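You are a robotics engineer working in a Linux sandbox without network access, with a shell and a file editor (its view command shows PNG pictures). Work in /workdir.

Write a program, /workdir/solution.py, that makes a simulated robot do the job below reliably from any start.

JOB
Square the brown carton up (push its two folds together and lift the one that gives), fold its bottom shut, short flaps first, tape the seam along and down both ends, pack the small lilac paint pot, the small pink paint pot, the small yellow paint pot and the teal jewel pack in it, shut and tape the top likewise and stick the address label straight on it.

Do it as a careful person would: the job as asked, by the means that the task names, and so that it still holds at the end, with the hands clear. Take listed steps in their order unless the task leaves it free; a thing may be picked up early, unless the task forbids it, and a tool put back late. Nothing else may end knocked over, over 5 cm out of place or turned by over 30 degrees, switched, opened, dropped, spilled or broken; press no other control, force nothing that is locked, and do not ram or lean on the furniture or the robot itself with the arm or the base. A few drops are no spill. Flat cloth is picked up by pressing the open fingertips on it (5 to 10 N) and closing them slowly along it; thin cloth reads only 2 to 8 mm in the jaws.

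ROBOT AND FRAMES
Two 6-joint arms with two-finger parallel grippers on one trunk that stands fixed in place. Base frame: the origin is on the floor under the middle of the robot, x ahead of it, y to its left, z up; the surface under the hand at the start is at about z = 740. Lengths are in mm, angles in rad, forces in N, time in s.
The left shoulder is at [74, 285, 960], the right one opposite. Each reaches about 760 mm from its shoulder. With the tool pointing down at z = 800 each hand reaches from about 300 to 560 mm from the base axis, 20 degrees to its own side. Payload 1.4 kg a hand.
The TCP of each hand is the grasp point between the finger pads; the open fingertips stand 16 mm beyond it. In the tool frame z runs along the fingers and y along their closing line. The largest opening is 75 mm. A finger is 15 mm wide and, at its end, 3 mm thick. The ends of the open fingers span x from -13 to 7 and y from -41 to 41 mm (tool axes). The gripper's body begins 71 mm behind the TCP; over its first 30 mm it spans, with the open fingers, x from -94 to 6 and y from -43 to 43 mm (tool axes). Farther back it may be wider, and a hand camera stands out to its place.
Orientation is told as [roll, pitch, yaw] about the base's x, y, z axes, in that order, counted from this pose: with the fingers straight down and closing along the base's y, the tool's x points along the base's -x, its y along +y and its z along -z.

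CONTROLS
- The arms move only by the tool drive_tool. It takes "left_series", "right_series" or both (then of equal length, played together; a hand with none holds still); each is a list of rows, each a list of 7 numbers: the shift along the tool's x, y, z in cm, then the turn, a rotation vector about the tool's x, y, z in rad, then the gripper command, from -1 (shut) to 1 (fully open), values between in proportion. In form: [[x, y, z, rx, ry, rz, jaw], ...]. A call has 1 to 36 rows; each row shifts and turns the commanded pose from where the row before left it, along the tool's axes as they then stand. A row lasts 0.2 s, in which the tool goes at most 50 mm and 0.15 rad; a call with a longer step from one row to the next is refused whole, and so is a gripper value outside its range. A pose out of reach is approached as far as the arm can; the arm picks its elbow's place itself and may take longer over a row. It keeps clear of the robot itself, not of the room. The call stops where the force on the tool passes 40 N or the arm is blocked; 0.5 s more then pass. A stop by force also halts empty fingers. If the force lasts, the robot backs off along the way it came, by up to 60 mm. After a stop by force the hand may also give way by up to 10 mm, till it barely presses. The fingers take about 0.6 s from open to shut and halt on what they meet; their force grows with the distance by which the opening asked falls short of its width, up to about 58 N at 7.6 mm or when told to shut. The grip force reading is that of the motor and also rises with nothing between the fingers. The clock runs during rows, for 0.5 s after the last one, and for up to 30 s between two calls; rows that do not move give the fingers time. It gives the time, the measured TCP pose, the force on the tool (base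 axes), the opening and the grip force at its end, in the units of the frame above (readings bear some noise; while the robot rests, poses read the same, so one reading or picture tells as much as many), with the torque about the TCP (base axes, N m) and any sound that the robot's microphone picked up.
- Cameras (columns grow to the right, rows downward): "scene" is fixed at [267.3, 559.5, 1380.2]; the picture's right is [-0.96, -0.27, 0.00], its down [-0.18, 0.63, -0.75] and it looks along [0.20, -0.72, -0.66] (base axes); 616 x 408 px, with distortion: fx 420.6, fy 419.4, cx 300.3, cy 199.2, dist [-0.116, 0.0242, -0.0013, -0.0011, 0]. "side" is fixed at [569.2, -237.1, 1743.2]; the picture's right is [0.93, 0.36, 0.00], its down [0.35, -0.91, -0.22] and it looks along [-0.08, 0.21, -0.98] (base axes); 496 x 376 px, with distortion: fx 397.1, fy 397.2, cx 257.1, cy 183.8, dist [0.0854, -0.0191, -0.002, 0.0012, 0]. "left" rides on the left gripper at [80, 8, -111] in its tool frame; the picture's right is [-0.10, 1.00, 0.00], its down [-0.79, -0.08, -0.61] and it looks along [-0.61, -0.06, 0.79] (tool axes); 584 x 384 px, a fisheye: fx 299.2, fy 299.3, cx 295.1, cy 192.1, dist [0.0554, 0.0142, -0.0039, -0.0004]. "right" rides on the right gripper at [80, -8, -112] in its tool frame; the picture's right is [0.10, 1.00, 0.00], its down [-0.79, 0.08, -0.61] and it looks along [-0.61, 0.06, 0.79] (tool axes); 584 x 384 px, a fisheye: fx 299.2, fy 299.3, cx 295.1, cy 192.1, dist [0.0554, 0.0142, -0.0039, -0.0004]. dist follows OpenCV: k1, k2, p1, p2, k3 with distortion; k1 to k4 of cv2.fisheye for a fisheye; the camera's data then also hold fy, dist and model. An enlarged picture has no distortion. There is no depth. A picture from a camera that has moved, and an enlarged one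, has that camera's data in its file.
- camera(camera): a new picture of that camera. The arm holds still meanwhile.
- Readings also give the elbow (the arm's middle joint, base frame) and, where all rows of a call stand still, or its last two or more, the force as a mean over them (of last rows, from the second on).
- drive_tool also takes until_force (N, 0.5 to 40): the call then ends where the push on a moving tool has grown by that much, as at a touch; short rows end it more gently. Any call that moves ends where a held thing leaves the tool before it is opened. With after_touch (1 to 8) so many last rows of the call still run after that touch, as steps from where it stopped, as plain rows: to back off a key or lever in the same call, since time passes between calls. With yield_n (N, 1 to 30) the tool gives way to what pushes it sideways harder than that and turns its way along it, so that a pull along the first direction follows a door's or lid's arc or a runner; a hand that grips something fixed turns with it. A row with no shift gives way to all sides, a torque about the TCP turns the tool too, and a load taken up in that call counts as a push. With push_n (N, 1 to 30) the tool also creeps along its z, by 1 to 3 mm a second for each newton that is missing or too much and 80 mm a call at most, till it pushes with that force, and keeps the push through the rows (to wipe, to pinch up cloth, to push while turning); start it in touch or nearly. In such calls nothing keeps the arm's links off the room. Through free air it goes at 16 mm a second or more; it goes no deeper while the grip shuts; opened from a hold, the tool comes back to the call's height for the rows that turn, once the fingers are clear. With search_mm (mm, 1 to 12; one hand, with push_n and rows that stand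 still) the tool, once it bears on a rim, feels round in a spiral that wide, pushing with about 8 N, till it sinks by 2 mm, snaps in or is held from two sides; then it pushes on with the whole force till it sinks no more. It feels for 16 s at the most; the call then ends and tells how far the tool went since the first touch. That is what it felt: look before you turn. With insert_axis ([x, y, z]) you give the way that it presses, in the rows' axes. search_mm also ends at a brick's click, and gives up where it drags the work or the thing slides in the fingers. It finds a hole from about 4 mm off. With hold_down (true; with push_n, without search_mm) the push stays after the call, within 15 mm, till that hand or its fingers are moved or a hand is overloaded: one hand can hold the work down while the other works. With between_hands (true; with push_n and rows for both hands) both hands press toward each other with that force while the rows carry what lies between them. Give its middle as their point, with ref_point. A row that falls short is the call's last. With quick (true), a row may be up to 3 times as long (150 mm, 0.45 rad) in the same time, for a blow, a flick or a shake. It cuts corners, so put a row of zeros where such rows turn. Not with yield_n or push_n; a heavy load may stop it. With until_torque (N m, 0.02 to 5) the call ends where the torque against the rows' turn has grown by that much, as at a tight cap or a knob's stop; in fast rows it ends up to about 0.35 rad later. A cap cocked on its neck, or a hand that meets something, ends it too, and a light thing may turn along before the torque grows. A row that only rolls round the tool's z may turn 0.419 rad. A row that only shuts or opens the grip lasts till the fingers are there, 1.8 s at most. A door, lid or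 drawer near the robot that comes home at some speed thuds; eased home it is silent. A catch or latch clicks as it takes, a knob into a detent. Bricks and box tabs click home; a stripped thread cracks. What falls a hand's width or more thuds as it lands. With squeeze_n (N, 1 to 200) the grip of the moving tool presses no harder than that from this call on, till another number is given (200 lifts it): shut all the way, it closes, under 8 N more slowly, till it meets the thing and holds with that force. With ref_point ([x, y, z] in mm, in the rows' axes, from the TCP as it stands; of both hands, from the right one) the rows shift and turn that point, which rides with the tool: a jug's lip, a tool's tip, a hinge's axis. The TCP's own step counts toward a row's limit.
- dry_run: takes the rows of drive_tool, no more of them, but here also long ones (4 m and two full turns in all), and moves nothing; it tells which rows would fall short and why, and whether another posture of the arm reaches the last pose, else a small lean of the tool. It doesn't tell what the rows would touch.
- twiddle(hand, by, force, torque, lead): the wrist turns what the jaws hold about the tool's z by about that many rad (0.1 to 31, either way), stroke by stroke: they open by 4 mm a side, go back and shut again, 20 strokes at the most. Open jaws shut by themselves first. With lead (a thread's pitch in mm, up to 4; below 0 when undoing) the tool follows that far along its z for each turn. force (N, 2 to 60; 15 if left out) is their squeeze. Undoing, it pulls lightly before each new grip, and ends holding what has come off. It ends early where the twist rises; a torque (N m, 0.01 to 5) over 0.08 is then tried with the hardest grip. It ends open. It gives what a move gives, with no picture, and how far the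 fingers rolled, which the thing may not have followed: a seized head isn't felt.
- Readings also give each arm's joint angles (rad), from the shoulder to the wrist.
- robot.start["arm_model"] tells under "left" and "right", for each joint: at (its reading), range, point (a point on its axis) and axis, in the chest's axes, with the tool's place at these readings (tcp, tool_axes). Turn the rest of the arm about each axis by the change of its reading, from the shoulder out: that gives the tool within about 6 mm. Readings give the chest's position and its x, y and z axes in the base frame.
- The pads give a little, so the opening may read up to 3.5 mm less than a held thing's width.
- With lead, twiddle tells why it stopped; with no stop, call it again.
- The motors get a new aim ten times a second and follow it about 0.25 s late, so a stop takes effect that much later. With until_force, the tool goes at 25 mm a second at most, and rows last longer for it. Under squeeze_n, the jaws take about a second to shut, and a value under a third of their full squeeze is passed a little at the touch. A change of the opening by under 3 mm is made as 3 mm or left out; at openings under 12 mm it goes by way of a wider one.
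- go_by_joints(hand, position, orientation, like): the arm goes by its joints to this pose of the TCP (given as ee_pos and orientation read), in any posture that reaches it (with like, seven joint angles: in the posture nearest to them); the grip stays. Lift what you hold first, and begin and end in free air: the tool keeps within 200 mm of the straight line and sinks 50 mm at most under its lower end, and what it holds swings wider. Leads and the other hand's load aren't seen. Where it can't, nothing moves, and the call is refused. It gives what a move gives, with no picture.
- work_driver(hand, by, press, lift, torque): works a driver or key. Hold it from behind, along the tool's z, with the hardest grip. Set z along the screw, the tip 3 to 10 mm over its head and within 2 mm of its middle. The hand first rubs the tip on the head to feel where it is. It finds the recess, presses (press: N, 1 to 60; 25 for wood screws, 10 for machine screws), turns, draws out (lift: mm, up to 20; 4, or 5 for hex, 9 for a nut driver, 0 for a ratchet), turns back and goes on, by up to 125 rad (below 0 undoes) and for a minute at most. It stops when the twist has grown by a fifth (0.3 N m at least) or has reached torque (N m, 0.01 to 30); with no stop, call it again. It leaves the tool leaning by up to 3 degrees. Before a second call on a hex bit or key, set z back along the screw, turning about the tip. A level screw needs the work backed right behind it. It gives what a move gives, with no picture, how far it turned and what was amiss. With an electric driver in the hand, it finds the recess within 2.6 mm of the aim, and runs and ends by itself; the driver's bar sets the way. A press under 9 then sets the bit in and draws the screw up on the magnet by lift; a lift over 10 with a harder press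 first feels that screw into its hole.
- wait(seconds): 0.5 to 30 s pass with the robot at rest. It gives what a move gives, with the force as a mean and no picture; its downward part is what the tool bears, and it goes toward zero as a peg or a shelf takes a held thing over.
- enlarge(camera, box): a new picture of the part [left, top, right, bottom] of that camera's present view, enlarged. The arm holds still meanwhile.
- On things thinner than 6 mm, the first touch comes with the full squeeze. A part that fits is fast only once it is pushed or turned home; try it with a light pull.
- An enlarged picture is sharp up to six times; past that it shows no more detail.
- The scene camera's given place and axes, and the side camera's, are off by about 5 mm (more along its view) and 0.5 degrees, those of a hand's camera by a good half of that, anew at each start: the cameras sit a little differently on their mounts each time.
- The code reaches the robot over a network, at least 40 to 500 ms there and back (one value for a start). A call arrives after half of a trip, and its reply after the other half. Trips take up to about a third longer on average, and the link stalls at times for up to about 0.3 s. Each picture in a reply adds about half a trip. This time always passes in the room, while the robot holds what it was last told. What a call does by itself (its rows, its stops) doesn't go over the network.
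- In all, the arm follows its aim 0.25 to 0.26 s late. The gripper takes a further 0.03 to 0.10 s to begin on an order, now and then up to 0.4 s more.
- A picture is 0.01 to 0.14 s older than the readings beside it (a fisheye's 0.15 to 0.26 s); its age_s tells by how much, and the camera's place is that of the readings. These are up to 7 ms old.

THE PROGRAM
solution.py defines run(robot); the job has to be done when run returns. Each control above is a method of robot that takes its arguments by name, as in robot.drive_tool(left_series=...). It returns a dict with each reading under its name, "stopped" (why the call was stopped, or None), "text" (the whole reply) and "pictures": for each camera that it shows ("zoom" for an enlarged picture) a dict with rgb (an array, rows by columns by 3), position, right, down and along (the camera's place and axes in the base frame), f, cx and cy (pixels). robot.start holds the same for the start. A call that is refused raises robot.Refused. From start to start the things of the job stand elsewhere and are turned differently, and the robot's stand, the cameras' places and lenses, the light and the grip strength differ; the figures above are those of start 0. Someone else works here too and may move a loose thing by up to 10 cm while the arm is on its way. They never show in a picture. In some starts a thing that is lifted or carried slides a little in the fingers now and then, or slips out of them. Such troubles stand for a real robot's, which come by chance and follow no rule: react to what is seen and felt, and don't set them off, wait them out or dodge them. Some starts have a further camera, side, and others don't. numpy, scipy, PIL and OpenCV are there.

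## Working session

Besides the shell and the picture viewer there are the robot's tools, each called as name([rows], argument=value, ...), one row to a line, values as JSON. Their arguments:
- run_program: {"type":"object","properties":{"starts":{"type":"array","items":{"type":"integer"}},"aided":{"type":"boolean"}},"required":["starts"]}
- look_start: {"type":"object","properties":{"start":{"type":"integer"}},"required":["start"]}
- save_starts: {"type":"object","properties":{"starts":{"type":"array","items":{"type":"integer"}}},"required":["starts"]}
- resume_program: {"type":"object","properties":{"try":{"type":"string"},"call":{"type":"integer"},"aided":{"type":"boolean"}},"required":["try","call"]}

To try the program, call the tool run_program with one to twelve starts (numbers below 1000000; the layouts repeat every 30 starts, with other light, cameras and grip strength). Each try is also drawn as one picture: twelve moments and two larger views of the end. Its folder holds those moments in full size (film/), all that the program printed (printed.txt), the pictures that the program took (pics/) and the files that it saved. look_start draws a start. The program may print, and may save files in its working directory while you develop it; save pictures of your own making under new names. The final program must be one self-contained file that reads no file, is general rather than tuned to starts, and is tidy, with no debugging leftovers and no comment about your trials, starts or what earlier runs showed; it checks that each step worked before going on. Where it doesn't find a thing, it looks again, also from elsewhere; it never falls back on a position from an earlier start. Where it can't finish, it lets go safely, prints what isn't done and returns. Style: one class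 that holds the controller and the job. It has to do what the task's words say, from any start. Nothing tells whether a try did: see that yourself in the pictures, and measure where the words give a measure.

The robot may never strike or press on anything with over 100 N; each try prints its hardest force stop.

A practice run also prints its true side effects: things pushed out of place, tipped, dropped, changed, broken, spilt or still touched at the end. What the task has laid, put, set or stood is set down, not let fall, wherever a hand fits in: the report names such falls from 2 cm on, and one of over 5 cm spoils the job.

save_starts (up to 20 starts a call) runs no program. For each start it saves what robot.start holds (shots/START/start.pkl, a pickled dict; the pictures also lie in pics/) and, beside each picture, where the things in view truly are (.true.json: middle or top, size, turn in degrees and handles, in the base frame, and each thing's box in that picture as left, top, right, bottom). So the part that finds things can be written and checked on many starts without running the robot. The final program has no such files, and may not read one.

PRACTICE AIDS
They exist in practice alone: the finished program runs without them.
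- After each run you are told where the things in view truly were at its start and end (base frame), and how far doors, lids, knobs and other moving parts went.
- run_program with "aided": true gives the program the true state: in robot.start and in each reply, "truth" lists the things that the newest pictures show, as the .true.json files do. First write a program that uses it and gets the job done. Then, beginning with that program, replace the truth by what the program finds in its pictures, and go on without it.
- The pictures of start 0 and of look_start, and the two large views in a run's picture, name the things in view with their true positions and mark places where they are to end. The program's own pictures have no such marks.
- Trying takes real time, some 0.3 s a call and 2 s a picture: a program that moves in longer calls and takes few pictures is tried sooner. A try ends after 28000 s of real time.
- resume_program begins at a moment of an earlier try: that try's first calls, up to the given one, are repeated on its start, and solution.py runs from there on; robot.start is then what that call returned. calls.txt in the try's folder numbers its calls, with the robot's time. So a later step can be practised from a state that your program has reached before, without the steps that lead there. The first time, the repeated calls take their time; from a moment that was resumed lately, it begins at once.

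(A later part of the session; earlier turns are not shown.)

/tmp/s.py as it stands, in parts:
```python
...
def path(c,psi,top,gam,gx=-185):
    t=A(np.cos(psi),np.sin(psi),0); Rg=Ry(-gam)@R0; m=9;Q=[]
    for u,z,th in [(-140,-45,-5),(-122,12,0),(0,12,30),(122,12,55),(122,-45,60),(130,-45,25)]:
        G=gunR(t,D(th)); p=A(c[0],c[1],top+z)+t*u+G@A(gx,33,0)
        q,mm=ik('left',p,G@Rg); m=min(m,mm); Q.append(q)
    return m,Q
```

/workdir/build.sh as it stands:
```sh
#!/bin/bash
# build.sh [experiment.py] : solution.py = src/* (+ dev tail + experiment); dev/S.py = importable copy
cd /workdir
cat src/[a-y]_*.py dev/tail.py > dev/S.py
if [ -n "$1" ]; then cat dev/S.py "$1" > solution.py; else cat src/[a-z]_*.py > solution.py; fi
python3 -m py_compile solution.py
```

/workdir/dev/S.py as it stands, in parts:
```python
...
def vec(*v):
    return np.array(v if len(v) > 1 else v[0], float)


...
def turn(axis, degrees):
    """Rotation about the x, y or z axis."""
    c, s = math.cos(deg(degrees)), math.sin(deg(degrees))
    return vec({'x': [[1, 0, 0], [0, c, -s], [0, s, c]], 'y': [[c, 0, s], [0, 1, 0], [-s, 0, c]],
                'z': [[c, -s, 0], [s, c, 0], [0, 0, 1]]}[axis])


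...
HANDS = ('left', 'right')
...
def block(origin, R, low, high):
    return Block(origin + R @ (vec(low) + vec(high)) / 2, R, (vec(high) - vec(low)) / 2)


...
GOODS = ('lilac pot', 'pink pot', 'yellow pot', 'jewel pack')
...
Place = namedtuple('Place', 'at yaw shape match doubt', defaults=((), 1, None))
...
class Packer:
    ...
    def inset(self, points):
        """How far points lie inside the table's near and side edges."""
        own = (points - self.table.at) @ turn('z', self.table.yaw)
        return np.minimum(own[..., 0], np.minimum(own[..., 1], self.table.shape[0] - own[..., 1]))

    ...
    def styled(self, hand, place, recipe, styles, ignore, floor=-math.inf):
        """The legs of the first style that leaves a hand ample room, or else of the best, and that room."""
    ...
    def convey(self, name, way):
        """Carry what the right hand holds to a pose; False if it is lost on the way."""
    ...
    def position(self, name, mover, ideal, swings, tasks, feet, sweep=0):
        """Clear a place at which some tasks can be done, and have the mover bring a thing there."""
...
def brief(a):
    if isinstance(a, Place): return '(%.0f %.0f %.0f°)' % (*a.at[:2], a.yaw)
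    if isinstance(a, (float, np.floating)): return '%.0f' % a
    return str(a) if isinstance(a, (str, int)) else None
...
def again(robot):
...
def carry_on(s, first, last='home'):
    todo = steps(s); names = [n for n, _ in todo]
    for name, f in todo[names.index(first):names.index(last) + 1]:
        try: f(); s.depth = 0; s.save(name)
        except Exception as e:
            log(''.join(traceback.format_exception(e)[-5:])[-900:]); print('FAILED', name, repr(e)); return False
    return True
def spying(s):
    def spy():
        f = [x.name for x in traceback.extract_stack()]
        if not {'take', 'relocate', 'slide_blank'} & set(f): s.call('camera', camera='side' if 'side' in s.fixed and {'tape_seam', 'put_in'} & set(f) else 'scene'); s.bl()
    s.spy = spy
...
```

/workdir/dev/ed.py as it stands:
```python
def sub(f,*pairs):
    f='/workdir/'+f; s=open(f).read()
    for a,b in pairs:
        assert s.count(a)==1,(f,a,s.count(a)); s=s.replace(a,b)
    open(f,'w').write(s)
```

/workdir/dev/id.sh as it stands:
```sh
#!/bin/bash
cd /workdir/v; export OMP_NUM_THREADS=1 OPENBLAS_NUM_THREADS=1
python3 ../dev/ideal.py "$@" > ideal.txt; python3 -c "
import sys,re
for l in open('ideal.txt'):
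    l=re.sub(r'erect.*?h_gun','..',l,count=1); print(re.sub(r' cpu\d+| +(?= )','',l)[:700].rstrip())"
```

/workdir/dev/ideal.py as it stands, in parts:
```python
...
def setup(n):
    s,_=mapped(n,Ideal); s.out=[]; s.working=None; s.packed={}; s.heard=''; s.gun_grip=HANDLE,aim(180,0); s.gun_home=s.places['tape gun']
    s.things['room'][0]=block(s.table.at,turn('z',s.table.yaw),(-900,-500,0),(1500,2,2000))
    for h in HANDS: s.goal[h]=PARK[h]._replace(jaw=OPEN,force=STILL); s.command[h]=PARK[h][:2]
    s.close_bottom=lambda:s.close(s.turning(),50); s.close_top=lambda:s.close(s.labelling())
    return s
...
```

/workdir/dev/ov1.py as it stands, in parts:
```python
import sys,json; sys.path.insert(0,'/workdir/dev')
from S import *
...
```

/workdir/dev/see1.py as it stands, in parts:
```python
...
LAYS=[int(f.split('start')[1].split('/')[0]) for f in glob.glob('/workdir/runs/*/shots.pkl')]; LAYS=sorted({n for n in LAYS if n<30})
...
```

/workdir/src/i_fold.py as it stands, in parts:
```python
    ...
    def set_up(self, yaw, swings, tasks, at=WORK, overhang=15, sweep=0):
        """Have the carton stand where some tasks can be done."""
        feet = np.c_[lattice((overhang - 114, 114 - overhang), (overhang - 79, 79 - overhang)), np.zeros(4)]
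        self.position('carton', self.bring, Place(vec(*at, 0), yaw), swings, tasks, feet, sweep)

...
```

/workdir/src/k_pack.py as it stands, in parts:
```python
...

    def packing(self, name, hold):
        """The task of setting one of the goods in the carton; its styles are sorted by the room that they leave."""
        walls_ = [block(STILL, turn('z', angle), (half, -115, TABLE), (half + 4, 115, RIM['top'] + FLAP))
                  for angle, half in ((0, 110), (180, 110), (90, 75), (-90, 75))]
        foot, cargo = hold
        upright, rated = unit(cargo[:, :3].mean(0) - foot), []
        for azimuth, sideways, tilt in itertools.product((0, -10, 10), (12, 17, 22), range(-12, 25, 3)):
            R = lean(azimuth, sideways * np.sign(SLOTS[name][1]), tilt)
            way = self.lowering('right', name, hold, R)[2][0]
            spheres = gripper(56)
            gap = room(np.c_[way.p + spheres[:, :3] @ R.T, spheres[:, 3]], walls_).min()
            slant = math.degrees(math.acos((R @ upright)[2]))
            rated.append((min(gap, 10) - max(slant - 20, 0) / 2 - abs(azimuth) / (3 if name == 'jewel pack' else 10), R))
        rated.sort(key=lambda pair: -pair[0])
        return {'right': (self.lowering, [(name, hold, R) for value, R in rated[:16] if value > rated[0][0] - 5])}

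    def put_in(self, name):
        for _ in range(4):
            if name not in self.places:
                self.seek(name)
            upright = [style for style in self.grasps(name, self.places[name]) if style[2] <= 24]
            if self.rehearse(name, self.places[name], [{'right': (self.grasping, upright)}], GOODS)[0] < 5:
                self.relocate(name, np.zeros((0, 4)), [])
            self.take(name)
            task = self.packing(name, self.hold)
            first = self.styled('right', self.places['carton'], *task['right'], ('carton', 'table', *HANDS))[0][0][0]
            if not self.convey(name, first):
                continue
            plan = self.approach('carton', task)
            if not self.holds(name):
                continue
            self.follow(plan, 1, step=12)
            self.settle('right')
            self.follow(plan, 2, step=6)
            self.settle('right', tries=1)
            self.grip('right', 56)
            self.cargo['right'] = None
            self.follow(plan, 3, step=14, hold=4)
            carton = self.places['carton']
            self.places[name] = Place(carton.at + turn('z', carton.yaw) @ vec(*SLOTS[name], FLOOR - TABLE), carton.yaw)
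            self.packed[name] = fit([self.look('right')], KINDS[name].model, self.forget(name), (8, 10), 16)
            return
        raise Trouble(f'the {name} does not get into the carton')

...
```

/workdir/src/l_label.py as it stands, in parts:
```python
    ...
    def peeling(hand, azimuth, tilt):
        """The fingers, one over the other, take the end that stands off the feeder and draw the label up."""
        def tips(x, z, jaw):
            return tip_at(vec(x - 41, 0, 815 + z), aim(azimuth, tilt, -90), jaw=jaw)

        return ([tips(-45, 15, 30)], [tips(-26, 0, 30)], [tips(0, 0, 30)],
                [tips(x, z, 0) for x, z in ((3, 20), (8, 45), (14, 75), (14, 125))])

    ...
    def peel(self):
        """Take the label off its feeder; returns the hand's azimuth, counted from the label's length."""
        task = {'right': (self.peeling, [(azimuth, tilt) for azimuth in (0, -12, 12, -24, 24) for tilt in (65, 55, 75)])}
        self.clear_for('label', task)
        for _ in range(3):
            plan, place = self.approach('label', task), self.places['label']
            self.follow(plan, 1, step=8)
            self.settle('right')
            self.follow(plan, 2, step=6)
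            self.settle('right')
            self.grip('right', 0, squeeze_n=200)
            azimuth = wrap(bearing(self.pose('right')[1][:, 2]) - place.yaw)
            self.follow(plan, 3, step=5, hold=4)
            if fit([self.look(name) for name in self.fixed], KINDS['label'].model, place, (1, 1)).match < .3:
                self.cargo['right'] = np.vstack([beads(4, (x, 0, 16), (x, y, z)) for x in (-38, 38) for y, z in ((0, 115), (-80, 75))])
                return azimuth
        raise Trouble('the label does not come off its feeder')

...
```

```bash
cd /workdir && cat src/h_erect.py | sed -n 1,135p
```

```text
    # ------------------------------------------------------------ from the flat blank to a standing carton

    def slide_blank(self, station):
        """Press a fingertip of each hand on the blank and draw it to its place."""
        def sliding(hand, x, azimuth, tilt):
            way = touch((x, 15, 750), aim(azimuth, tilt), -UP)
            ways = towed(way._replace(force=-4 * UP), self.places['blank'], station, 2.5)
            return ([shifted(way, 60 * UP)], [shifted(way, 14 * UP)], [way._replace(force=-4 * UP)], ways,
                    [shifted(ways[-1], 10 * UP, force=STILL), shifted(ways[-1], 60 * UP, force=STILL)])

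        place, task = self.places['blank'], {}
        for h, xs in zip(HANDS, ((60, 20), (-190, -150))):
            ahead = bearing((place.at + station.at) / 2 - BASE[h]) - (place.yaw + station.yaw) / 2 + 15 * SIDE[h]
            task[h] = sliding, [(x, ahead + d, tilt) for tilt in (15, 30, 45, 58) for x in xs for d in (0, -25, 25)]
        plan = self.approach('blank', task)
        self.follow(plan, 1, hold=1)
        self.follow(plan, 2, step=6, hold=1)
        self.follow(plan, 3, step=10, swing=.05, hold=1)
        self.follow(plan, 4, step=15)
        self.note('blank', station)
        self.inspect('blank')

    @staticmethod
    def far_fold(opening):
        """The fold that rises as the blank opens, and the push toward the other fold that keeps it rising."""
        fold = vec(SLACK - LENGTH / 2, 0, TABLE + BOARD) + WIDTH * heading(180 - opening)[[0, 2, 1]]
        return fold, unit(vec(SLACK + LENGTH / 2, 0, TABLE) - fold) * np.interp(opening, (8, 15, 25, 35, 50, 108), (22, 18, 13, 9, 6.5, 5))

    def stopping(self, openings, azimuth, tilt):
        """The left fingertip, leaning away on the table, stops the lower layer at the near fold."""
        def stop(opening, push):
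            R = lean(azimuth, -np.interp(opening, (50, 108), (32, 50)), tilt)
            return touch((SLACK + LENGTH / 2 + 5, 0, TABLE + 1.5), R, -UP, (-push, 0, -2 - .07 * push))

        way, last = (stop(a, 0)._replace(force=STILL) for a in (2, openings[-1]))
        return ([shifted(way, vec(8, 0, 60))], [shifted(way, vec(1, 0, 14))], [stop(2, 0), stop(2, 0), stop(2, 4)],
                [stop(a, self.far_fold(a)[1][0]) for a in openings],
                [last, shifted(last, vec(12, 0, 20)), shifted(last, vec(50, 0, 65))])

    def breaking(self, hand, azimuth, tilt):
        """The shut right fingers overhang the far fold, lift it and push till the layers part."""
        def wedge(opening, push):
            R = lean(azimuth, -6 - .1 * opening, tilt)
            return Way(self.far_fold(opening)[0] + BOARD * UP - R @ vec(1.5, 5.5, 4), R, 0, vec(push))

        rising = (9, 10, 15, 25, 35, 50, 65)
        if hand == 'left':
            legs = self.stopping((2, *rising), azimuth, tilt)
            first = legs[3][0]
            legs[3][:2] = [first._replace(force=first.force * share) for share in (.4, self.effort)]
            return legs
        way = wedge(2, STILL)
        return ([shifted(way, vec(-22, 0, 60))], [shifted(way, vec(-20, 0, 14))],
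                [shifted(way, vec(-18, 0, 1)), wedge(2, (1, 0, -1)), wedge(2, (5, 0, -1))],
                [wedge(9, self.far_fold(9)[1] * .4)] + [wedge(a, self.far_fold(a)[1] * (self.effort if a == 9 else 1)) for a in rising],
                [wedge(48, (2, 0, -1)), wedge(36, STILL), shifted(wedge(30, STILL), vec(-20, 0, 15)), shifted(wedge(30, STILL), vec(-30, 0, 60))])

    def squaring(self, hand, azimuth, tilt):
        """The open right fingers straddle the far fold and take it over, beyond square."""
        R, now = lean(azimuth, 22, tilt), self.places['blank'].shape[0]

        def cradle(opening, force=STILL):
            fold = self.far_fold(opening)[0] + BOARD * UP
            return touch(fold + vec(-BOARD + 19 / math.tan(deg(max(opening, 90))), 0, -19) + 25 * R[:, 1], R, -UP, force, 50)

        now = now if now > 12 else 25
        openings = np.linspace(now + 6, 108, 7)
        if hand == 'left':
            return self.stopping(openings, azimuth, tilt)
        way, square = cradle(now), cradle(90)
        return ([shifted(way, vec(-24, 0, 60))], [shifted(way, vec(-22, 0, 20))],
                [shifted(way, vec(-20, 0, 3)), cradle(now, (1, 0, -1)), cradle(now, (4, 0, -1))],
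                [cradle(a, self.far_fold(a)[1] - 2 * UP) for a in openings], [cradle(108, (1, 0, -11))] * 3,
                [cradle(a, (1.5, 0, -push)) for a, push in ((118, 10), (126, 9), (131, 8))],
                [cradle(a, (0, 0, -2)) for a in (122, 108, 95)] + [shifted(square, vec(x, 0, z)) for x, z in ((-10, 6), (-45, 12), (-75, 50))])

    def open_blank(self, task, expected):
        """Push the blank's folds together; returns the angle at which it stays."""
        plan = self.approach('blank', task)
        self.follow(plan, 1, step=15)
        self.settle(*HANDS)
        self.follow(plan, 2, step=5, hold=1)
        self.follow(plan, 3, step=6)
        self.follow(plan, 4, step=12)
        if len(plan['right']) > 5:
            self.note('blank', self.places['blank']._replace(shape=(108,)))
            self.stand_by('left')
            self.follow(plan, 5, ['right'], step=6)
            for _ in range(2):
                self.call('wait', seconds=30)
            self.follow(plan, 6, ['right'], step=8)
        self.note('blank', self.places['blank']._replace(shape=(expected,)))
        return self.inspect('blank').shape[0]

    def tipping(self, hand, azimuth, tilt):
        """Pinched near its bottom flaps and lifted, the tube swings down onto its top flaps."""
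        side, opening = SIDE[hand], max(self.places['blank'].shape[0], 80)
        R, inward = lean(azimuth, -42 * side, tilt), vec(-side, 0, 0)

        def pinch(y, z, gap=0, force=5):
            return touch((side * (113.5 + gap) - 25 / math.tan(deg(opening)), y, z), R, inward, force * inward)

        rising = (37, 800), (37, 840), (37, 880), (37, 900), (15, 903), (-10, 904), (-35, 901)
        return ([pinch(37, 860, 55, 0)], [pinch(37, 772, 22, 0), pinch(37, 768, 12, 0)], [pinch(37, 768)],
                [pinch(*point) for point in rising], [pinch(-35, 901, 0, 0), pinch(-35, 905, 45, 0)])

    def tip_up(self, task):
        plan = self.approach('blank', task)
        self.follow(plan, 1, step=15)
        self.settle(*HANDS)
        self.follow(plan, 2, step=4, hold=2)
        self.follow(plan, 3, step=9, hold=2)
        self.follow(plan, 4, step=12)
        lying = self.forget('blank')
        self.note('carton', Place(lying.at + turn('z', lying.yaw) @ vec(-2, -85, 0), lying.yaw,
                                  (RIM['bottom'], 180 - lying.shape[0], 0, 0, 0, 0)))
        self.inspect('carton')

    def erect(self):
        """Square the blank up and stand it on its top flaps."""
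        stops = [(-90 + d, tilt) for tilt in (5, 20, 30) for d in (0, -20, 20)]
        breaking = {'left': (self.breaking, stops), 'right': (self.breaking, [(-90, tilt) for tilt in (12, 22, 32, 42)])}
        squaring = {'left': (self.squaring, stops), 'right': (self.squaring, [(-90, tilt) for tilt in (15, 25, 35, 45, 5)])}
        tipping = {h: (self.tipping, [(-90 + d, tilt) for tilt in (20, 30, 40, 5) for d in (0, -15, 15)]) for h in HANDS}
        ideal = Place(vec(*WORK, 0) + vec(0, 10 + 2 * self.table.yaw, 0), 95 + self.table.yaw / 2)
        feet = np.c_[np.vstack([lattice((-95, 95), (-105, 105)), [(-170, 0)]]), np.zeros(5)]
        self.effort = 1.1
        self.position('blank', self.slide_blank, ideal, range(-24, 25, 8), [breaking, squaring, tipping], feet)
        for _ in range(7):
            opening = self.places['blank'].shape[0]
            if opening > 76:
                return self.tip_up(tipping)
            if self.open_blank(*((breaking, 25) if opening < 13 else (squaring, 85))) < 13:
                self.effort = min(self.effort + .15, 1.4)
        raise Trouble('the carton does not square up')
```

```bash
cd /workdir/v && export OMP_NUM_THREADS=1 OPENBLAS_NUM_THREADS=1 && cat > t1.py <<'E'
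import sys; sys.path.insert(0,'../dev')
from ideal import *
for n in LAYS:
    s=setup(n); print(n, 'inset %.0f'%s.inset(vec(400,300,0)), 'yaw %.0f w %.0f'%(s.table.yaw,s.table.shape[0]), 'label',brief(s.places['label']), 'gun',brief(s.places['tape gun']), *[brief(s.places[g]) for g in GOODS])
E
python3 t1.py; sed -n 1,300p ../src/b_see.py | grep -n "SLOTS\|FLOOR\|def hold_of" -A6 | head -60
```

```text
0 inset 150 yaw 0 w 942 label (573 -288 -1°) gun (617 296 8°) (460 -259 -11°) (362 -409 2°) (530 -183 -1°) (363 -322 87°)
1 inset 96 yaw 0 w 938 label (559 -355 31°) gun (536 259 15°) (590 -216 5°) (357 -227 -9°) (391 -414 6°) (294 -331 38°)
2 inset 40 yaw 1 w 934 label (413 -427 -7°) gun (513 178 8°) (229 -486 -0°) (312 -391 1°) (332 -302 -2°) (218 -330 138°)
3 inset 95 yaw 0 w 940 label (602 -370 32°) gun (646 264 14°) (312 -365 -1°) (309 -104 -7°) (410 -321 -3°) (491 -411 107°)
4 inset 265 yaw 45 w 940 label (765 23 29°) gun (389 468 57°) (754 -103 -5°) (518 -125 -8°) (606 -242 -3°) (702 -155 129°)
5 inset 148 yaw 0 w 942 label (558 -294 7°) gun (627 297 7°) (524 -409 3°) (471 -241 -6°) (342 -266 0°) (259 -112 7°)
6 inset 268 yaw 45 w 937 label (730 51 27°) gun (394 456 53°) (615 -124 16°) (706 -61 -3°) (658 -215 2°) (528 -151 51°)
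7 inset 99 yaw 0 w 938 label (503 -280 6°) gun (682 244 9°) (392 -344 -3°) (644 -294 -2°) (516 -480 1°) (341 -463 157°)
8 inset 142 yaw 0 w 940 label (541 -328 -7°) gun (587 286 8°) (391 -263 -4°) (262 -301 3°) (268 -148 7°) (439 -360 70°)
9 inset 90 yaw 0 w 940 label (568 -289 -6°) gun (536 242 11°) (572 -404 6°) (410 -322 -1°) (246 -395 2°) (286 -304 10°)
10 inset 94 yaw 0 w 938 label (664 -290 1°) gun (686 239 10°) (469 -291 5°) (398 -381 2°) (388 -278 3°) (578 -411 86°)
11 inset 93 yaw -0 w 940 label (536 -338 -10°) gun (574 245 8°) (273 -183 0°) (283 -401 2°) (432 -463 -3°) (396 -369 177°)
12 inset 264 yaw 45 w 937 label (662 -17 43°) gun (397 464 54°) (600 -69 5°) (462 -85 -8°) (751 -80 -2°) (648 -185 115°)
13 inset 142 yaw 0 w 940 label (601 -278 -3°) gun (628 280 7°) (339 -239 5°) (616 -153 -1°) (430 -353 -1°) (347 -383 46°)
15 inset 157 yaw 45 w 772 label (651 276 60°) gun (325 712 53°) (525 216 9°) (725 105 -3°) (490 131 6°) (617 122 95°)
24 inset 147 yaw 0 w 941 label (601 -309 -6°) gun (634 292 7°) (311 -320 0°) (468 -312 3°) (295 -183 -11°) (376 -409 26°)
257:FLOOR = TABLE + 2 * BOARD + .5
258-# Where the goods go: clear of the ends, which the short flaps sweep when they are creased.
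259:SLOTS = dict(zip(GOODS, ((-23, 36), (-23, -36), (26, 36), (36, -36))))
260-
261-
262-def held_gun(pitch, rise):
263-    return [(colour, (faces - HANDLE) @ turn('y', pitch).T + HANDLE + rise * UP) for colour, faces in KINDS['tape gun'].model()]
264-
265-
--
276:def hold_of(name, place, pose):
277-    """The middle of a thing's foot and points all round it, in the axes of the tool that holds it."""
278-    return (place.at + TABLE * UP - pose[0]) @ pose[1], cargo_of(name, place, pose)
279-
280-
281-def table_frame(views):
282-    """The near right corner of the green table top, its yaw and its width."""
```

```bash
cd /workdir && cat > /tmp/ed1.py <<'E'
import sys; sys.path.insert(0,'/workdir/dev')
from ed import sub
sub('src/i_fold.py',("""        self.position('carton', self.bring, Place(vec(*at, 0), yaw), swings, tasks, feet, sweep)""",
"""        narrow = max(145 - self.inset(vec(400, 300, 0)), 0)
        self.position('carton', self.bring, Place(vec(at[0], at[1] - .35 * narrow, 0), yaw), swings, tasks, feet, sweep)"""))
sub('src/l_label.py',("[tips(-45, 15, 30)]","[tips(-36, 12, 30)]"),
("for azimuth in (0, -12, 12, -24, 24) for tilt in (65, 55, 75)","for azimuth in (0, -12, 12, -24, 24, -36, 36) for tilt in (65, 55, 75, 48)"))
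sub('src/k_pack.py',("def packing(self, name, hold):","def packing(self, name, hold, leeway=5):"),
("for value, R in rated[:16] if value > rated[0][0] - 5]","for value, R in rated[:3 * leeway] if value > rated[0][0] - leeway]"),
("""            task = self.packing(name, self.hold)
            first = self.styled('right', self.places['carton'], *task['right'], ('carton', 'table', *HANDS))[0][0][0]
            if not self.convey(name, first):""",
"""            for leeway in (5, 10, 20):
                task = self.packing(name, self.hold, leeway)
                legs, value = self.styled('right', self.places['carton'], *task['right'], ('carton', 'table', *HANDS))
                if value > 1:
                    break
            if not self.convey(name, legs[0][0]):"""))
E
python3 /tmp/ed1.py && cat > x/e4.py <<'E'

def run(robot):
    s=again(robot); s.things['room'][0]=block(s.table.at,turn('z',s.table.yaw),(-900,-500,0),(1500,2,2000))
    spying(s); carry_on(s,'pack')
E
./build.sh x/e4.py && dev/id.sh 2 4 12
```

```text
== 2: sim 1049 cpu 31: ..(358 365 70°)8; !tape_seam l:carton-40; pack(380 -77 50°)14; horts(400 -17 90°)14; longs(425 33 25°)14; 0.6; !stick_label[1] l:cmdarm-1; !stick_label[2] r:cmdarm-1
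== 4: sim 1104 cpu 20: ..(360 528 85°)14; pack(380 35 30°)14; reloc lilac; reloc jewel; !take[2] r:table-6; !grip r:table-6; horts(425 45 90°)14; 0.4; longs(425 45 25°)14; 0.6
== 12: sim 659 cpu 15: ..(360 528 85°)14; pack(380 35 30°)14; reloc lilac; reloc yellow; FAILED pack Trouble('the right hand cannot get at the yellow pot') [('relocate', 1395), ('take', 1340), ('approach', 33), ('approach', 1280)]
```

resume_program(try="070_start5", call=380, aided=true)

```text
start 5: the program ran to its end; ended at 932 s after 73 calls; force stops 0; side effects: none; picture: runs/071_start5/film.png
truly, at the start (base frame, mm): brown carton middle [497.0, 46.0, 742.0], turned -98.0 degrees; small lilac paint pot middle [520.0, -411.0, 759.0], turned -120.0 degrees; brown carton inside top [453.0, 53.0, 818.0], turned -98.0 degrees; small pink paint pot middle [468.0, -244.0, 759.0], turned -13.0 degrees; small yellow paint pot middle [339.0, -269.0, 759.0], turned -89.0 degrees; teal jewel pack middle [257.0, -114.0, 753.0], turned 6.0 degrees; address label middle [554.0, -297.0, 815.0], turned -83.0 degrees; brown carton front bottom flap middle [409.0, 59.0, 742.0], turned to 0.0 degrees (shut 90.0, open 0.0); brown carton left bottom flap middle [418.0, 93.0, 748.0], turned to 0.0 degrees (shut 90.0, open 0.0); brown carton back bottom flap middle [387.0, -89.0, 751.0], turned to 0.0 degrees (shut 90.0, open 0.0); brown carton left wall middle [502.0, 81.0, 748.0], turned to 2.0 degrees (shut 90.0, open 0.0); brown carton back wall middle [475.0, -102.0, 751.0], turned to 178.0 degrees (shut 90.0, open 0.0); label feeder middle [580.0, -294.0, 777.0], turned -83.0 degrees; brown carton back top flap middle [563.0, -115.0, 751.0], turned to 0.0 degrees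 (shut 90.0, open 0.0); brown carton left top flap middle [586.0, 69.0, 748.0], turned to 0.0 degrees (shut 90.0, open 0.0); brown carton front top flap middle [585.0, 34.0, 742.0], turned to 0.0 degrees (shut 90.0, open 0.0)
truly, at the end (base frame, mm): brown carton middle [392.0, 86.0, 792.0], turned 27.0 degrees; small lilac paint pot middle [520.0, -411.0, 759.0], turned -120.0 degrees; brown carton inside top [427.0, 18.0, 748.0], turned 27.0 degrees; small pink paint pot middle [417.0, -443.0, 759.0], turned -42.0 degrees; small yellow paint pot middle [354.0, -343.0, 759.0], turned -103.0 degrees; teal jewel pack middle [260.0, -85.0, 753.0], turned -44.0 degrees; address label middle [554.0, -297.0, 815.0], turned -82.0 degrees; brown carton left wall middle [330.0, -32.0, 792.0], turned to 88.4 degrees (shut 90.0, open 0.0); brown carton left top flap middle [330.0, -32.0, 877.0], turned to 1.1 degrees (shut 90.0, open 0.0); brown carton left bottom flap middle [363.0, -14.0, 748.0], turned to 93.8 degrees (shut 90.0, open 0.0); brown carton back wall middle [466.0, -48.0, 792.0], turned to 91.6 degrees (shut 90.0, open 0.0); brown carton back top flap middle [466.0, -48.0, 881.0], turned to 0.6 degrees (shut 90.0, open 0.0); brown carton back bottom flap middle [448.0, -14.0, 742.0], turned to 90.3 degrees (shut 90.0, open 0.0); brown carton front bottom flap middle [410.0, 52.0, 742.0], turned to 90.5 degrees (shut 90.0, open 0.0); brown carton front top flap middle [392.0, 86.0, 881.0], turned to 0.5 degrees (shut 90.0, open 0.0); red tape gun middle [316.0, 346.0, 769.0], turned 68.0 degrees
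truly, parts that move: brown carton front bottom flap turns from 90 (shut) to 0 (open) degrees: 0 at the start, 0 to 90.6 on the way, 90.5 at the end; brown carton left bottom flap turns from 90 (shut) to 0 (open) degrees: 0 at the start, 0 to 97 on the way, 93.8 at the end; brown carton back bottom flap turns from 90 (shut) to 0 (open) degrees: 0 at the start, 0 to 90.5 on the way, 90.3 at the end; brown carton left wall turns from 90 (shut) to 0 (open) degrees: 2 at the start, 2 to 88.4 on the way, 88.4 at the end; brown carton back wall turns from 90 (shut) to 0 (open) degrees: 178 at the start, 91.6 to 178 on the way, 91.6 at the end; brown carton back top flap turns from 90 (shut) to 0 (open) degrees: 0 at the start, 0 to 3 on the way, 0.6 at the end; brown carton left top flap turns from 90 (shut) to 0 (open) degrees: 0 at the start, 0 to 1.1 on the way, 1.1 at the end; brown carton front top flap turns from 90 (shut) to 0 (open) degrees: 0 at the start, -1.5 to 0.5 on the way, 0.5 at the end
FAILED pack Trouble('the jewel pack does not come up')
```

```bash
cd /workdir && cat runs/071_start5/log.txt | sed 's/\. / /g; s/\.\]/]/g; s/\[ */[/g; s/  */ /g' | cut -c1-150 | head -90
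```

```text
resumed /workdir/runs/070_start5/log.txt 380
#380 t810 > pack
#380 t810 >> choose_station carton (380 -40 50°) 0 70
 station (355 -40 50°) 14
#380 t810 >> relocate jewel pack 0
#380 t810 >>> take jewel pack 0
#386 saw jewel pack (260 -112 6°) m0.68 err [2.8 1.6] 0.0°
#391 saw jewel pack (259 -112 6°) m0.72 err [2 2.2] -0.1°
#392 leg 1 r err [-6 -5 -1] F [0 -0 1] w63 
#395 note: None right hand out of reach, approached as far as the arm can: row 4 (row 4: the arm would meet the robot's body; short by 7.0 mm and 0.0 
#396 leg 2 r err [0 0 0] F [-1 -1 4] w63 ended early
#399 leg 0 r err [5 3 1] F [-1 0 -2] w64 
#404 saw jewel pack (257 -104 -5°) m0.70 err [3.3 1 ] 0.6°
#409 saw jewel pack (257 -103 -5°) m0.72 err [2.7 2 ] 0.6°
#410 leg 1 r err [-6 -7 -3] F [1 0 2] w64 
#413 note: None right hand out of reach, approached as far as the arm can: row 3 (row 3: the arm would meet the robot's body; short by 4.0 mm and 0.0 
#414 leg 2 r err [0 0 0] F [1 -0 -1] w64 ended early
#417 leg 0 r err [5 2 1] F [-1 0 -2] w64 
#422 saw jewel pack (260 -102 -18°) m0.64 err [2.9 0.3] 3.4°
#427 saw jewel pack (259 -99 -20°) m0.70 err [1.7 2.6] 0.9°
#428 leg 1 r err [-7 -6 -3] F [1 -0 2] w66 
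#431 note: None right hand out of reach, approached as far as the arm can: row 4 (row 4: the arm would meet the robot's body; short by 4.0 mm and 0.0 
#432 leg 2 r err [0 0 0] F [-1 -1 2] w63 ended early
#433 note: 'stopped in row 3 (right hand): the held thing left the tool; the commanded pose is now the measured one' stopped in row 3 (right hand): th
#435 leg 0 r err [1 1 0] F [-1 0 -2] w64 
#440 saw jewel pack (262 -87 137°) m0.69 err [3.3 0.4] -1.0°
#445 saw jewel pack (261 -85 138°) m0.66 err [1.7 1.7] -0.2°
#446 leg 1 r err [-6 -6 -4] F [1 -0 2] w63 
#449 leg 2 r err [-4 -2 6] F [-0 -4 15] w63 
#453 leg 0 r err [5 3 2] F [-0 1 -3] w64 
 File "solution.py", line 2214, in g
 try: r = f(s, *a, **k)
 ~^^^^^^^^^^^^
 File "solution.py", line 1395, in relocate
 axes = self.take(name, depth)
 File "solution.py", line 2214, in g
 try: r = f(s, *a, **k)
 ~^^^^^^^^^^^^
 File "solution.py", line 1360, in take
 raise Trouble(f'the {name} does not come up')
<run_path>.Trouble: the jewel pack does not come up
```

View /workdir/runs/071_start5/film.png

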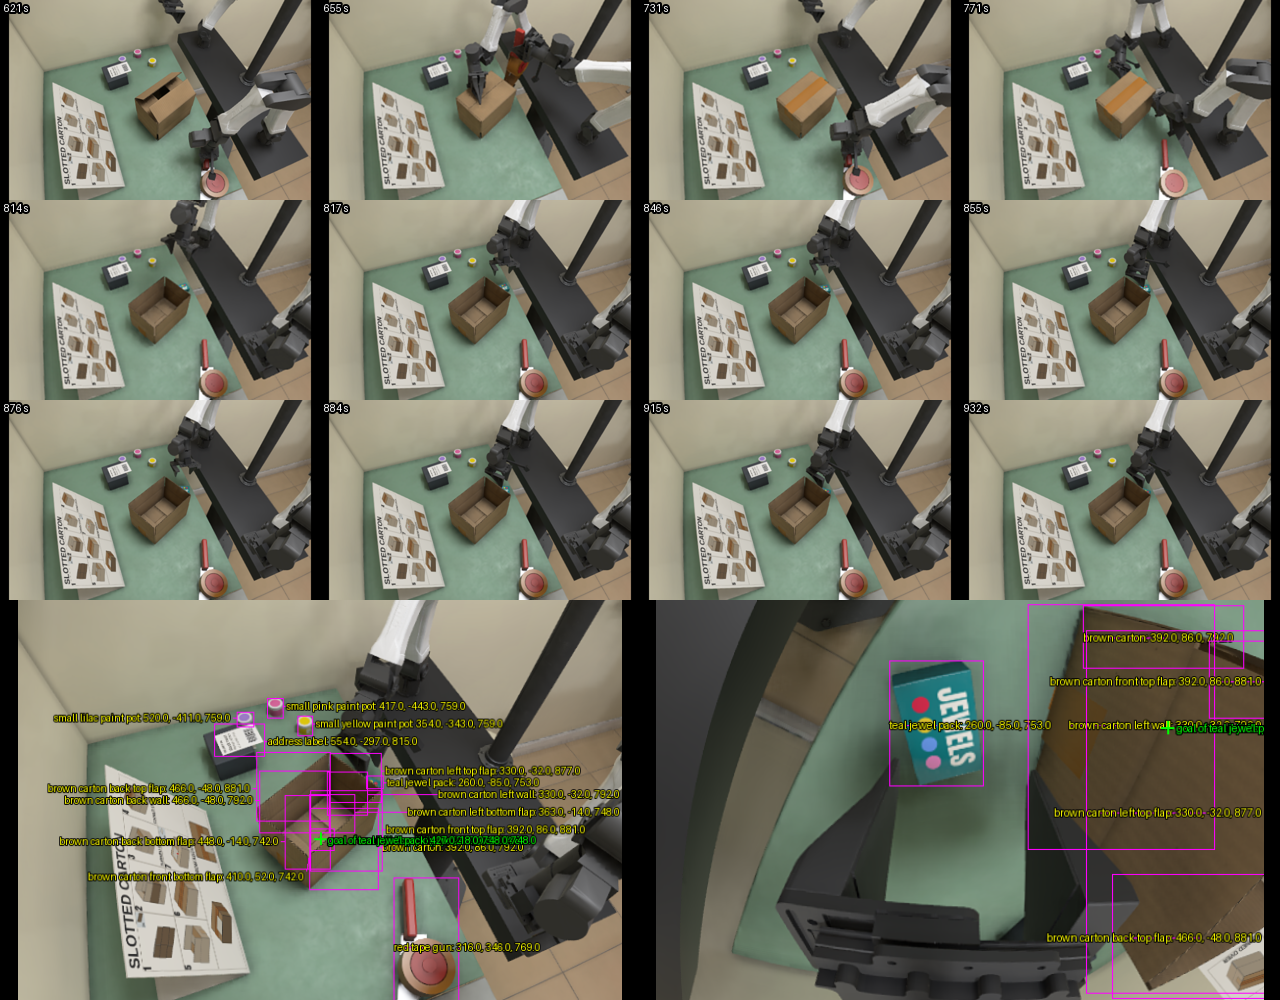

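```bash
cd /workdir/v && grep -n "def plan_view" -A22 ../dev/see1.py; grep -n "def why" -A10 ../dev/see1.py; grep -n "def lean" -B12 -A8 ../src/a_math.py; grep -n "def gripper" -A42 ../src/a_math.py
```

```text
40:def plan_view(s,extra=(),spheres=None,k=2.6,title=''):
41-    "top view, robot at the bottom"
42-    W,H=int(1300/k),int(900/k); im=np.full((H,W,3),255,np.uint8); P=lambda p:(int((680-p[1])/k),int((900-p[0])/k))
43-    G=turn('z',s.table.yaw); cv2.fillPoly(im,[np.int32([P(s.table.at+G@vec(x,y,0)) for x,y in((0,0),(900,0),(900,s.table.shape[0]),(0,s.table.shape[0]))])],(215,235,215))
44-    def box(b,c): cv2.polylines(im,[np.int32([P(b.centre+b.R@(b.half*(x,y,0))) for x,y in((1,1),(1,-1),(-1,-1),(-1,1))])],True,c,1)
45-    C={'blank':(160,90,20),'carton':(160,90,20),'tape gun':(255,0,0),'lilac pot':(150,90,255),'pink pot':(255,60,200),'yellow pot':(200,170,0),'jewel pack':(0,170,170)}
46-    if spheres is not None:
47-        for q in spheres[spheres[:,2]-spheres[:,3]<820]: cv2.circle(im,P(q),max(1,int(q[3]/k)),(170,170,255),-1)
48-    for n,bs in s.things.items():
49-        for b in bs[:1] if n=='card' else bs: box(b,C.get(n,(0,0,0)))
50-    box(CHEST,(120,120,120))
51-    for b in extra: box(b,(0,0,255))
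52-    for h in HANDS: cv2.circle(im,P(BASE[h]),int(50/k),(0,0,0),1)
53-    cv2.drawMarker(im,P(WORK),(0,0,0),0,8); cv2.putText(im,str(title),(4,14),0,.5,(0,0,0)); return im
54-def why(s,h,legs,ignore):
55-    "worst item of each leg"
56-    names=['table','chest','shoulder']+([] if HANDS[h=='left'] in ignore else ['arm'])+[n for n,bs in s.things.items() if n not in ignore for b in bs]; o=[]
57-    for leg in legs:
58-        w=[]
59-        for k,way in enumerate(leg):
60-            q,m=s.solve(h,way); g=s.gaps(h,q,way,ignore); j=int(np.argmin(np.minimum(q-Q_MIN,Q_MAX-q)))
61-            w+=[(g.min(),f'{names[g.argmin()][:4]}@{k}'),(100*m,f'j{j}@{k}' if abs(min((q-Q_MIN).min(),(Q_MAX-q).min())-m)<1e-6 else f'reach@{k}')]
62-        o.append('%.0f:%s'%min(w))
54:def why(s,h,legs,ignore):
55-    "worst item of each leg"
56-    names=['table','chest','shoulder']+([] if HANDS[h=='left'] in ignore else ['arm'])+[n for n,bs in s.things.items() if n not in ignore for b in bs]; o=[]
57-    for leg in legs:
58-        w=[]
59-        for k,way in enumerate(leg):
60-            q,m=s.solve(h,way); g=s.gaps(h,q,way,ignore); j=int(np.argmin(np.minimum(q-Q_MIN,Q_MAX-q)))
61-            w+=[(g.min(),f'{names[g.argmin()][:4]}@{k}'),(100*m,f'j{j}@{k}' if abs(min((q-Q_MIN).min(),(Q_MAX-q).min())-m)<1e-6 else f'reach@{k}')]
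62-        o.append('%.0f:%s'%min(w))
63-    return ' '.join(o)
63-    return np.cross(np.eye(3), v[..., None, :])
64-
65-
66-UP = vec(0, 0, 1)
67-FINGERS_DOWN = np.diag([-1., 1, -1])
68-
69-
70-def aim(azimuth, tilt, roll=0):
71-    """Tool axes with the fingers tilted from straight down toward the azimuth."""
72-    return turn('z', azimuth) @ turn('y', -tilt) @ FINGERS_DOWN @ turn('z', roll)
73-
74-
75:def lean(azimuth, sideways, tilt):
76-    """Like aim(), with the fingers also leaning to the left of the azimuth."""
77-    return turn('z', azimuth) @ turn('x', sideways) @ aim(0, tilt)
78-
79-
80-# ---------------------------------------------------------------- the arms
81-
82-HANDS = ('left', 'right')
83-SIDE = {'left': 1, 'right': -1}
155:def gripper(jaw, cargo=None):
156-    """Spheres that cover a hand with what it holds, in tool axes."""
157-    finger = FINGER + vec(0, jaw / 2, 0, 0)
158-    return np.vstack([finger, finger * vec(1, -1, 1, 1), PALM] + ([] if cargo is None else [cargo]))
159-
160-
161-def body(c, jaw, cargo=None):
162-    """Spheres that cover an arm from the elbow on."""
163-    hand = gripper(jaw, cargo)
164-    o, axis = c.origins, np.cross(c.origins[4] - c.origins[3], c.axes[3]) / 74
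165-    share = np.linspace(0, 1, 8)[:, None]
166-    arm = np.vstack([o[2] + (o[3] - o[2]) * share, (o[3] + o[4]) / 2 + axis * 20, o[4], o[4] + axis * 55])
167-    return np.vstack([np.c_[c.p + hand[:, :3] @ c.R.T, hand[:, 3]], np.c_[arm, np.full(len(arm), 38)]])
168-
169-
170-Block = namedtuple('Block', 'centre R half')
171-
172-
173-def block(origin, R, low, high):
174-    return Block(origin + R @ (vec(low) + vec(high)) / 2, R, (vec(high) - vec(low)) / 2)
175-
176-
177-def clearance(spheres, thing):
178-    """How far each sphere keeps off a block."""
179-    beyond = abs((spheres[..., :3] - thing.centre) @ thing.R) - thing.half
180-    return norm(np.maximum(beyond, 0)) + np.minimum(beyond.max(-1), 0) - spheres[..., 3]
181-
182-
183-def room(spheres, blocks):
184-    """How far some spheres keep off each of some blocks."""
185-    if not blocks:
186-        return np.zeros(0)
187-    centre, R, half = (np.array(part) for part in zip(*blocks))
188-    beyond = abs((spheres[:, :3] - centre[:, None]) @ R) - half[:, None]
189-    outside = np.maximum(beyond, 0)
190-    return (np.sqrt((outside * outside).sum(-1)) + np.minimum(beyond.max(-1), 0) - spheres[:, 3]).min(1)
191-
192-
193-def shell(blocks):
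194-    """Points, as spheres without a radius, all round some blocks."""
195-    rings = [(b, [(x, y, z) * b.half for x, y in ((1, 1), (1, -1), (-1, -1), (-1, 1), (1, 1))])
196-             for b in blocks for z in (-.9, 0, 1)]
197-    return np.vstack([np.c_[b.centre + ring[:, :3] @ b.R.T, ring[:, 3]]
```

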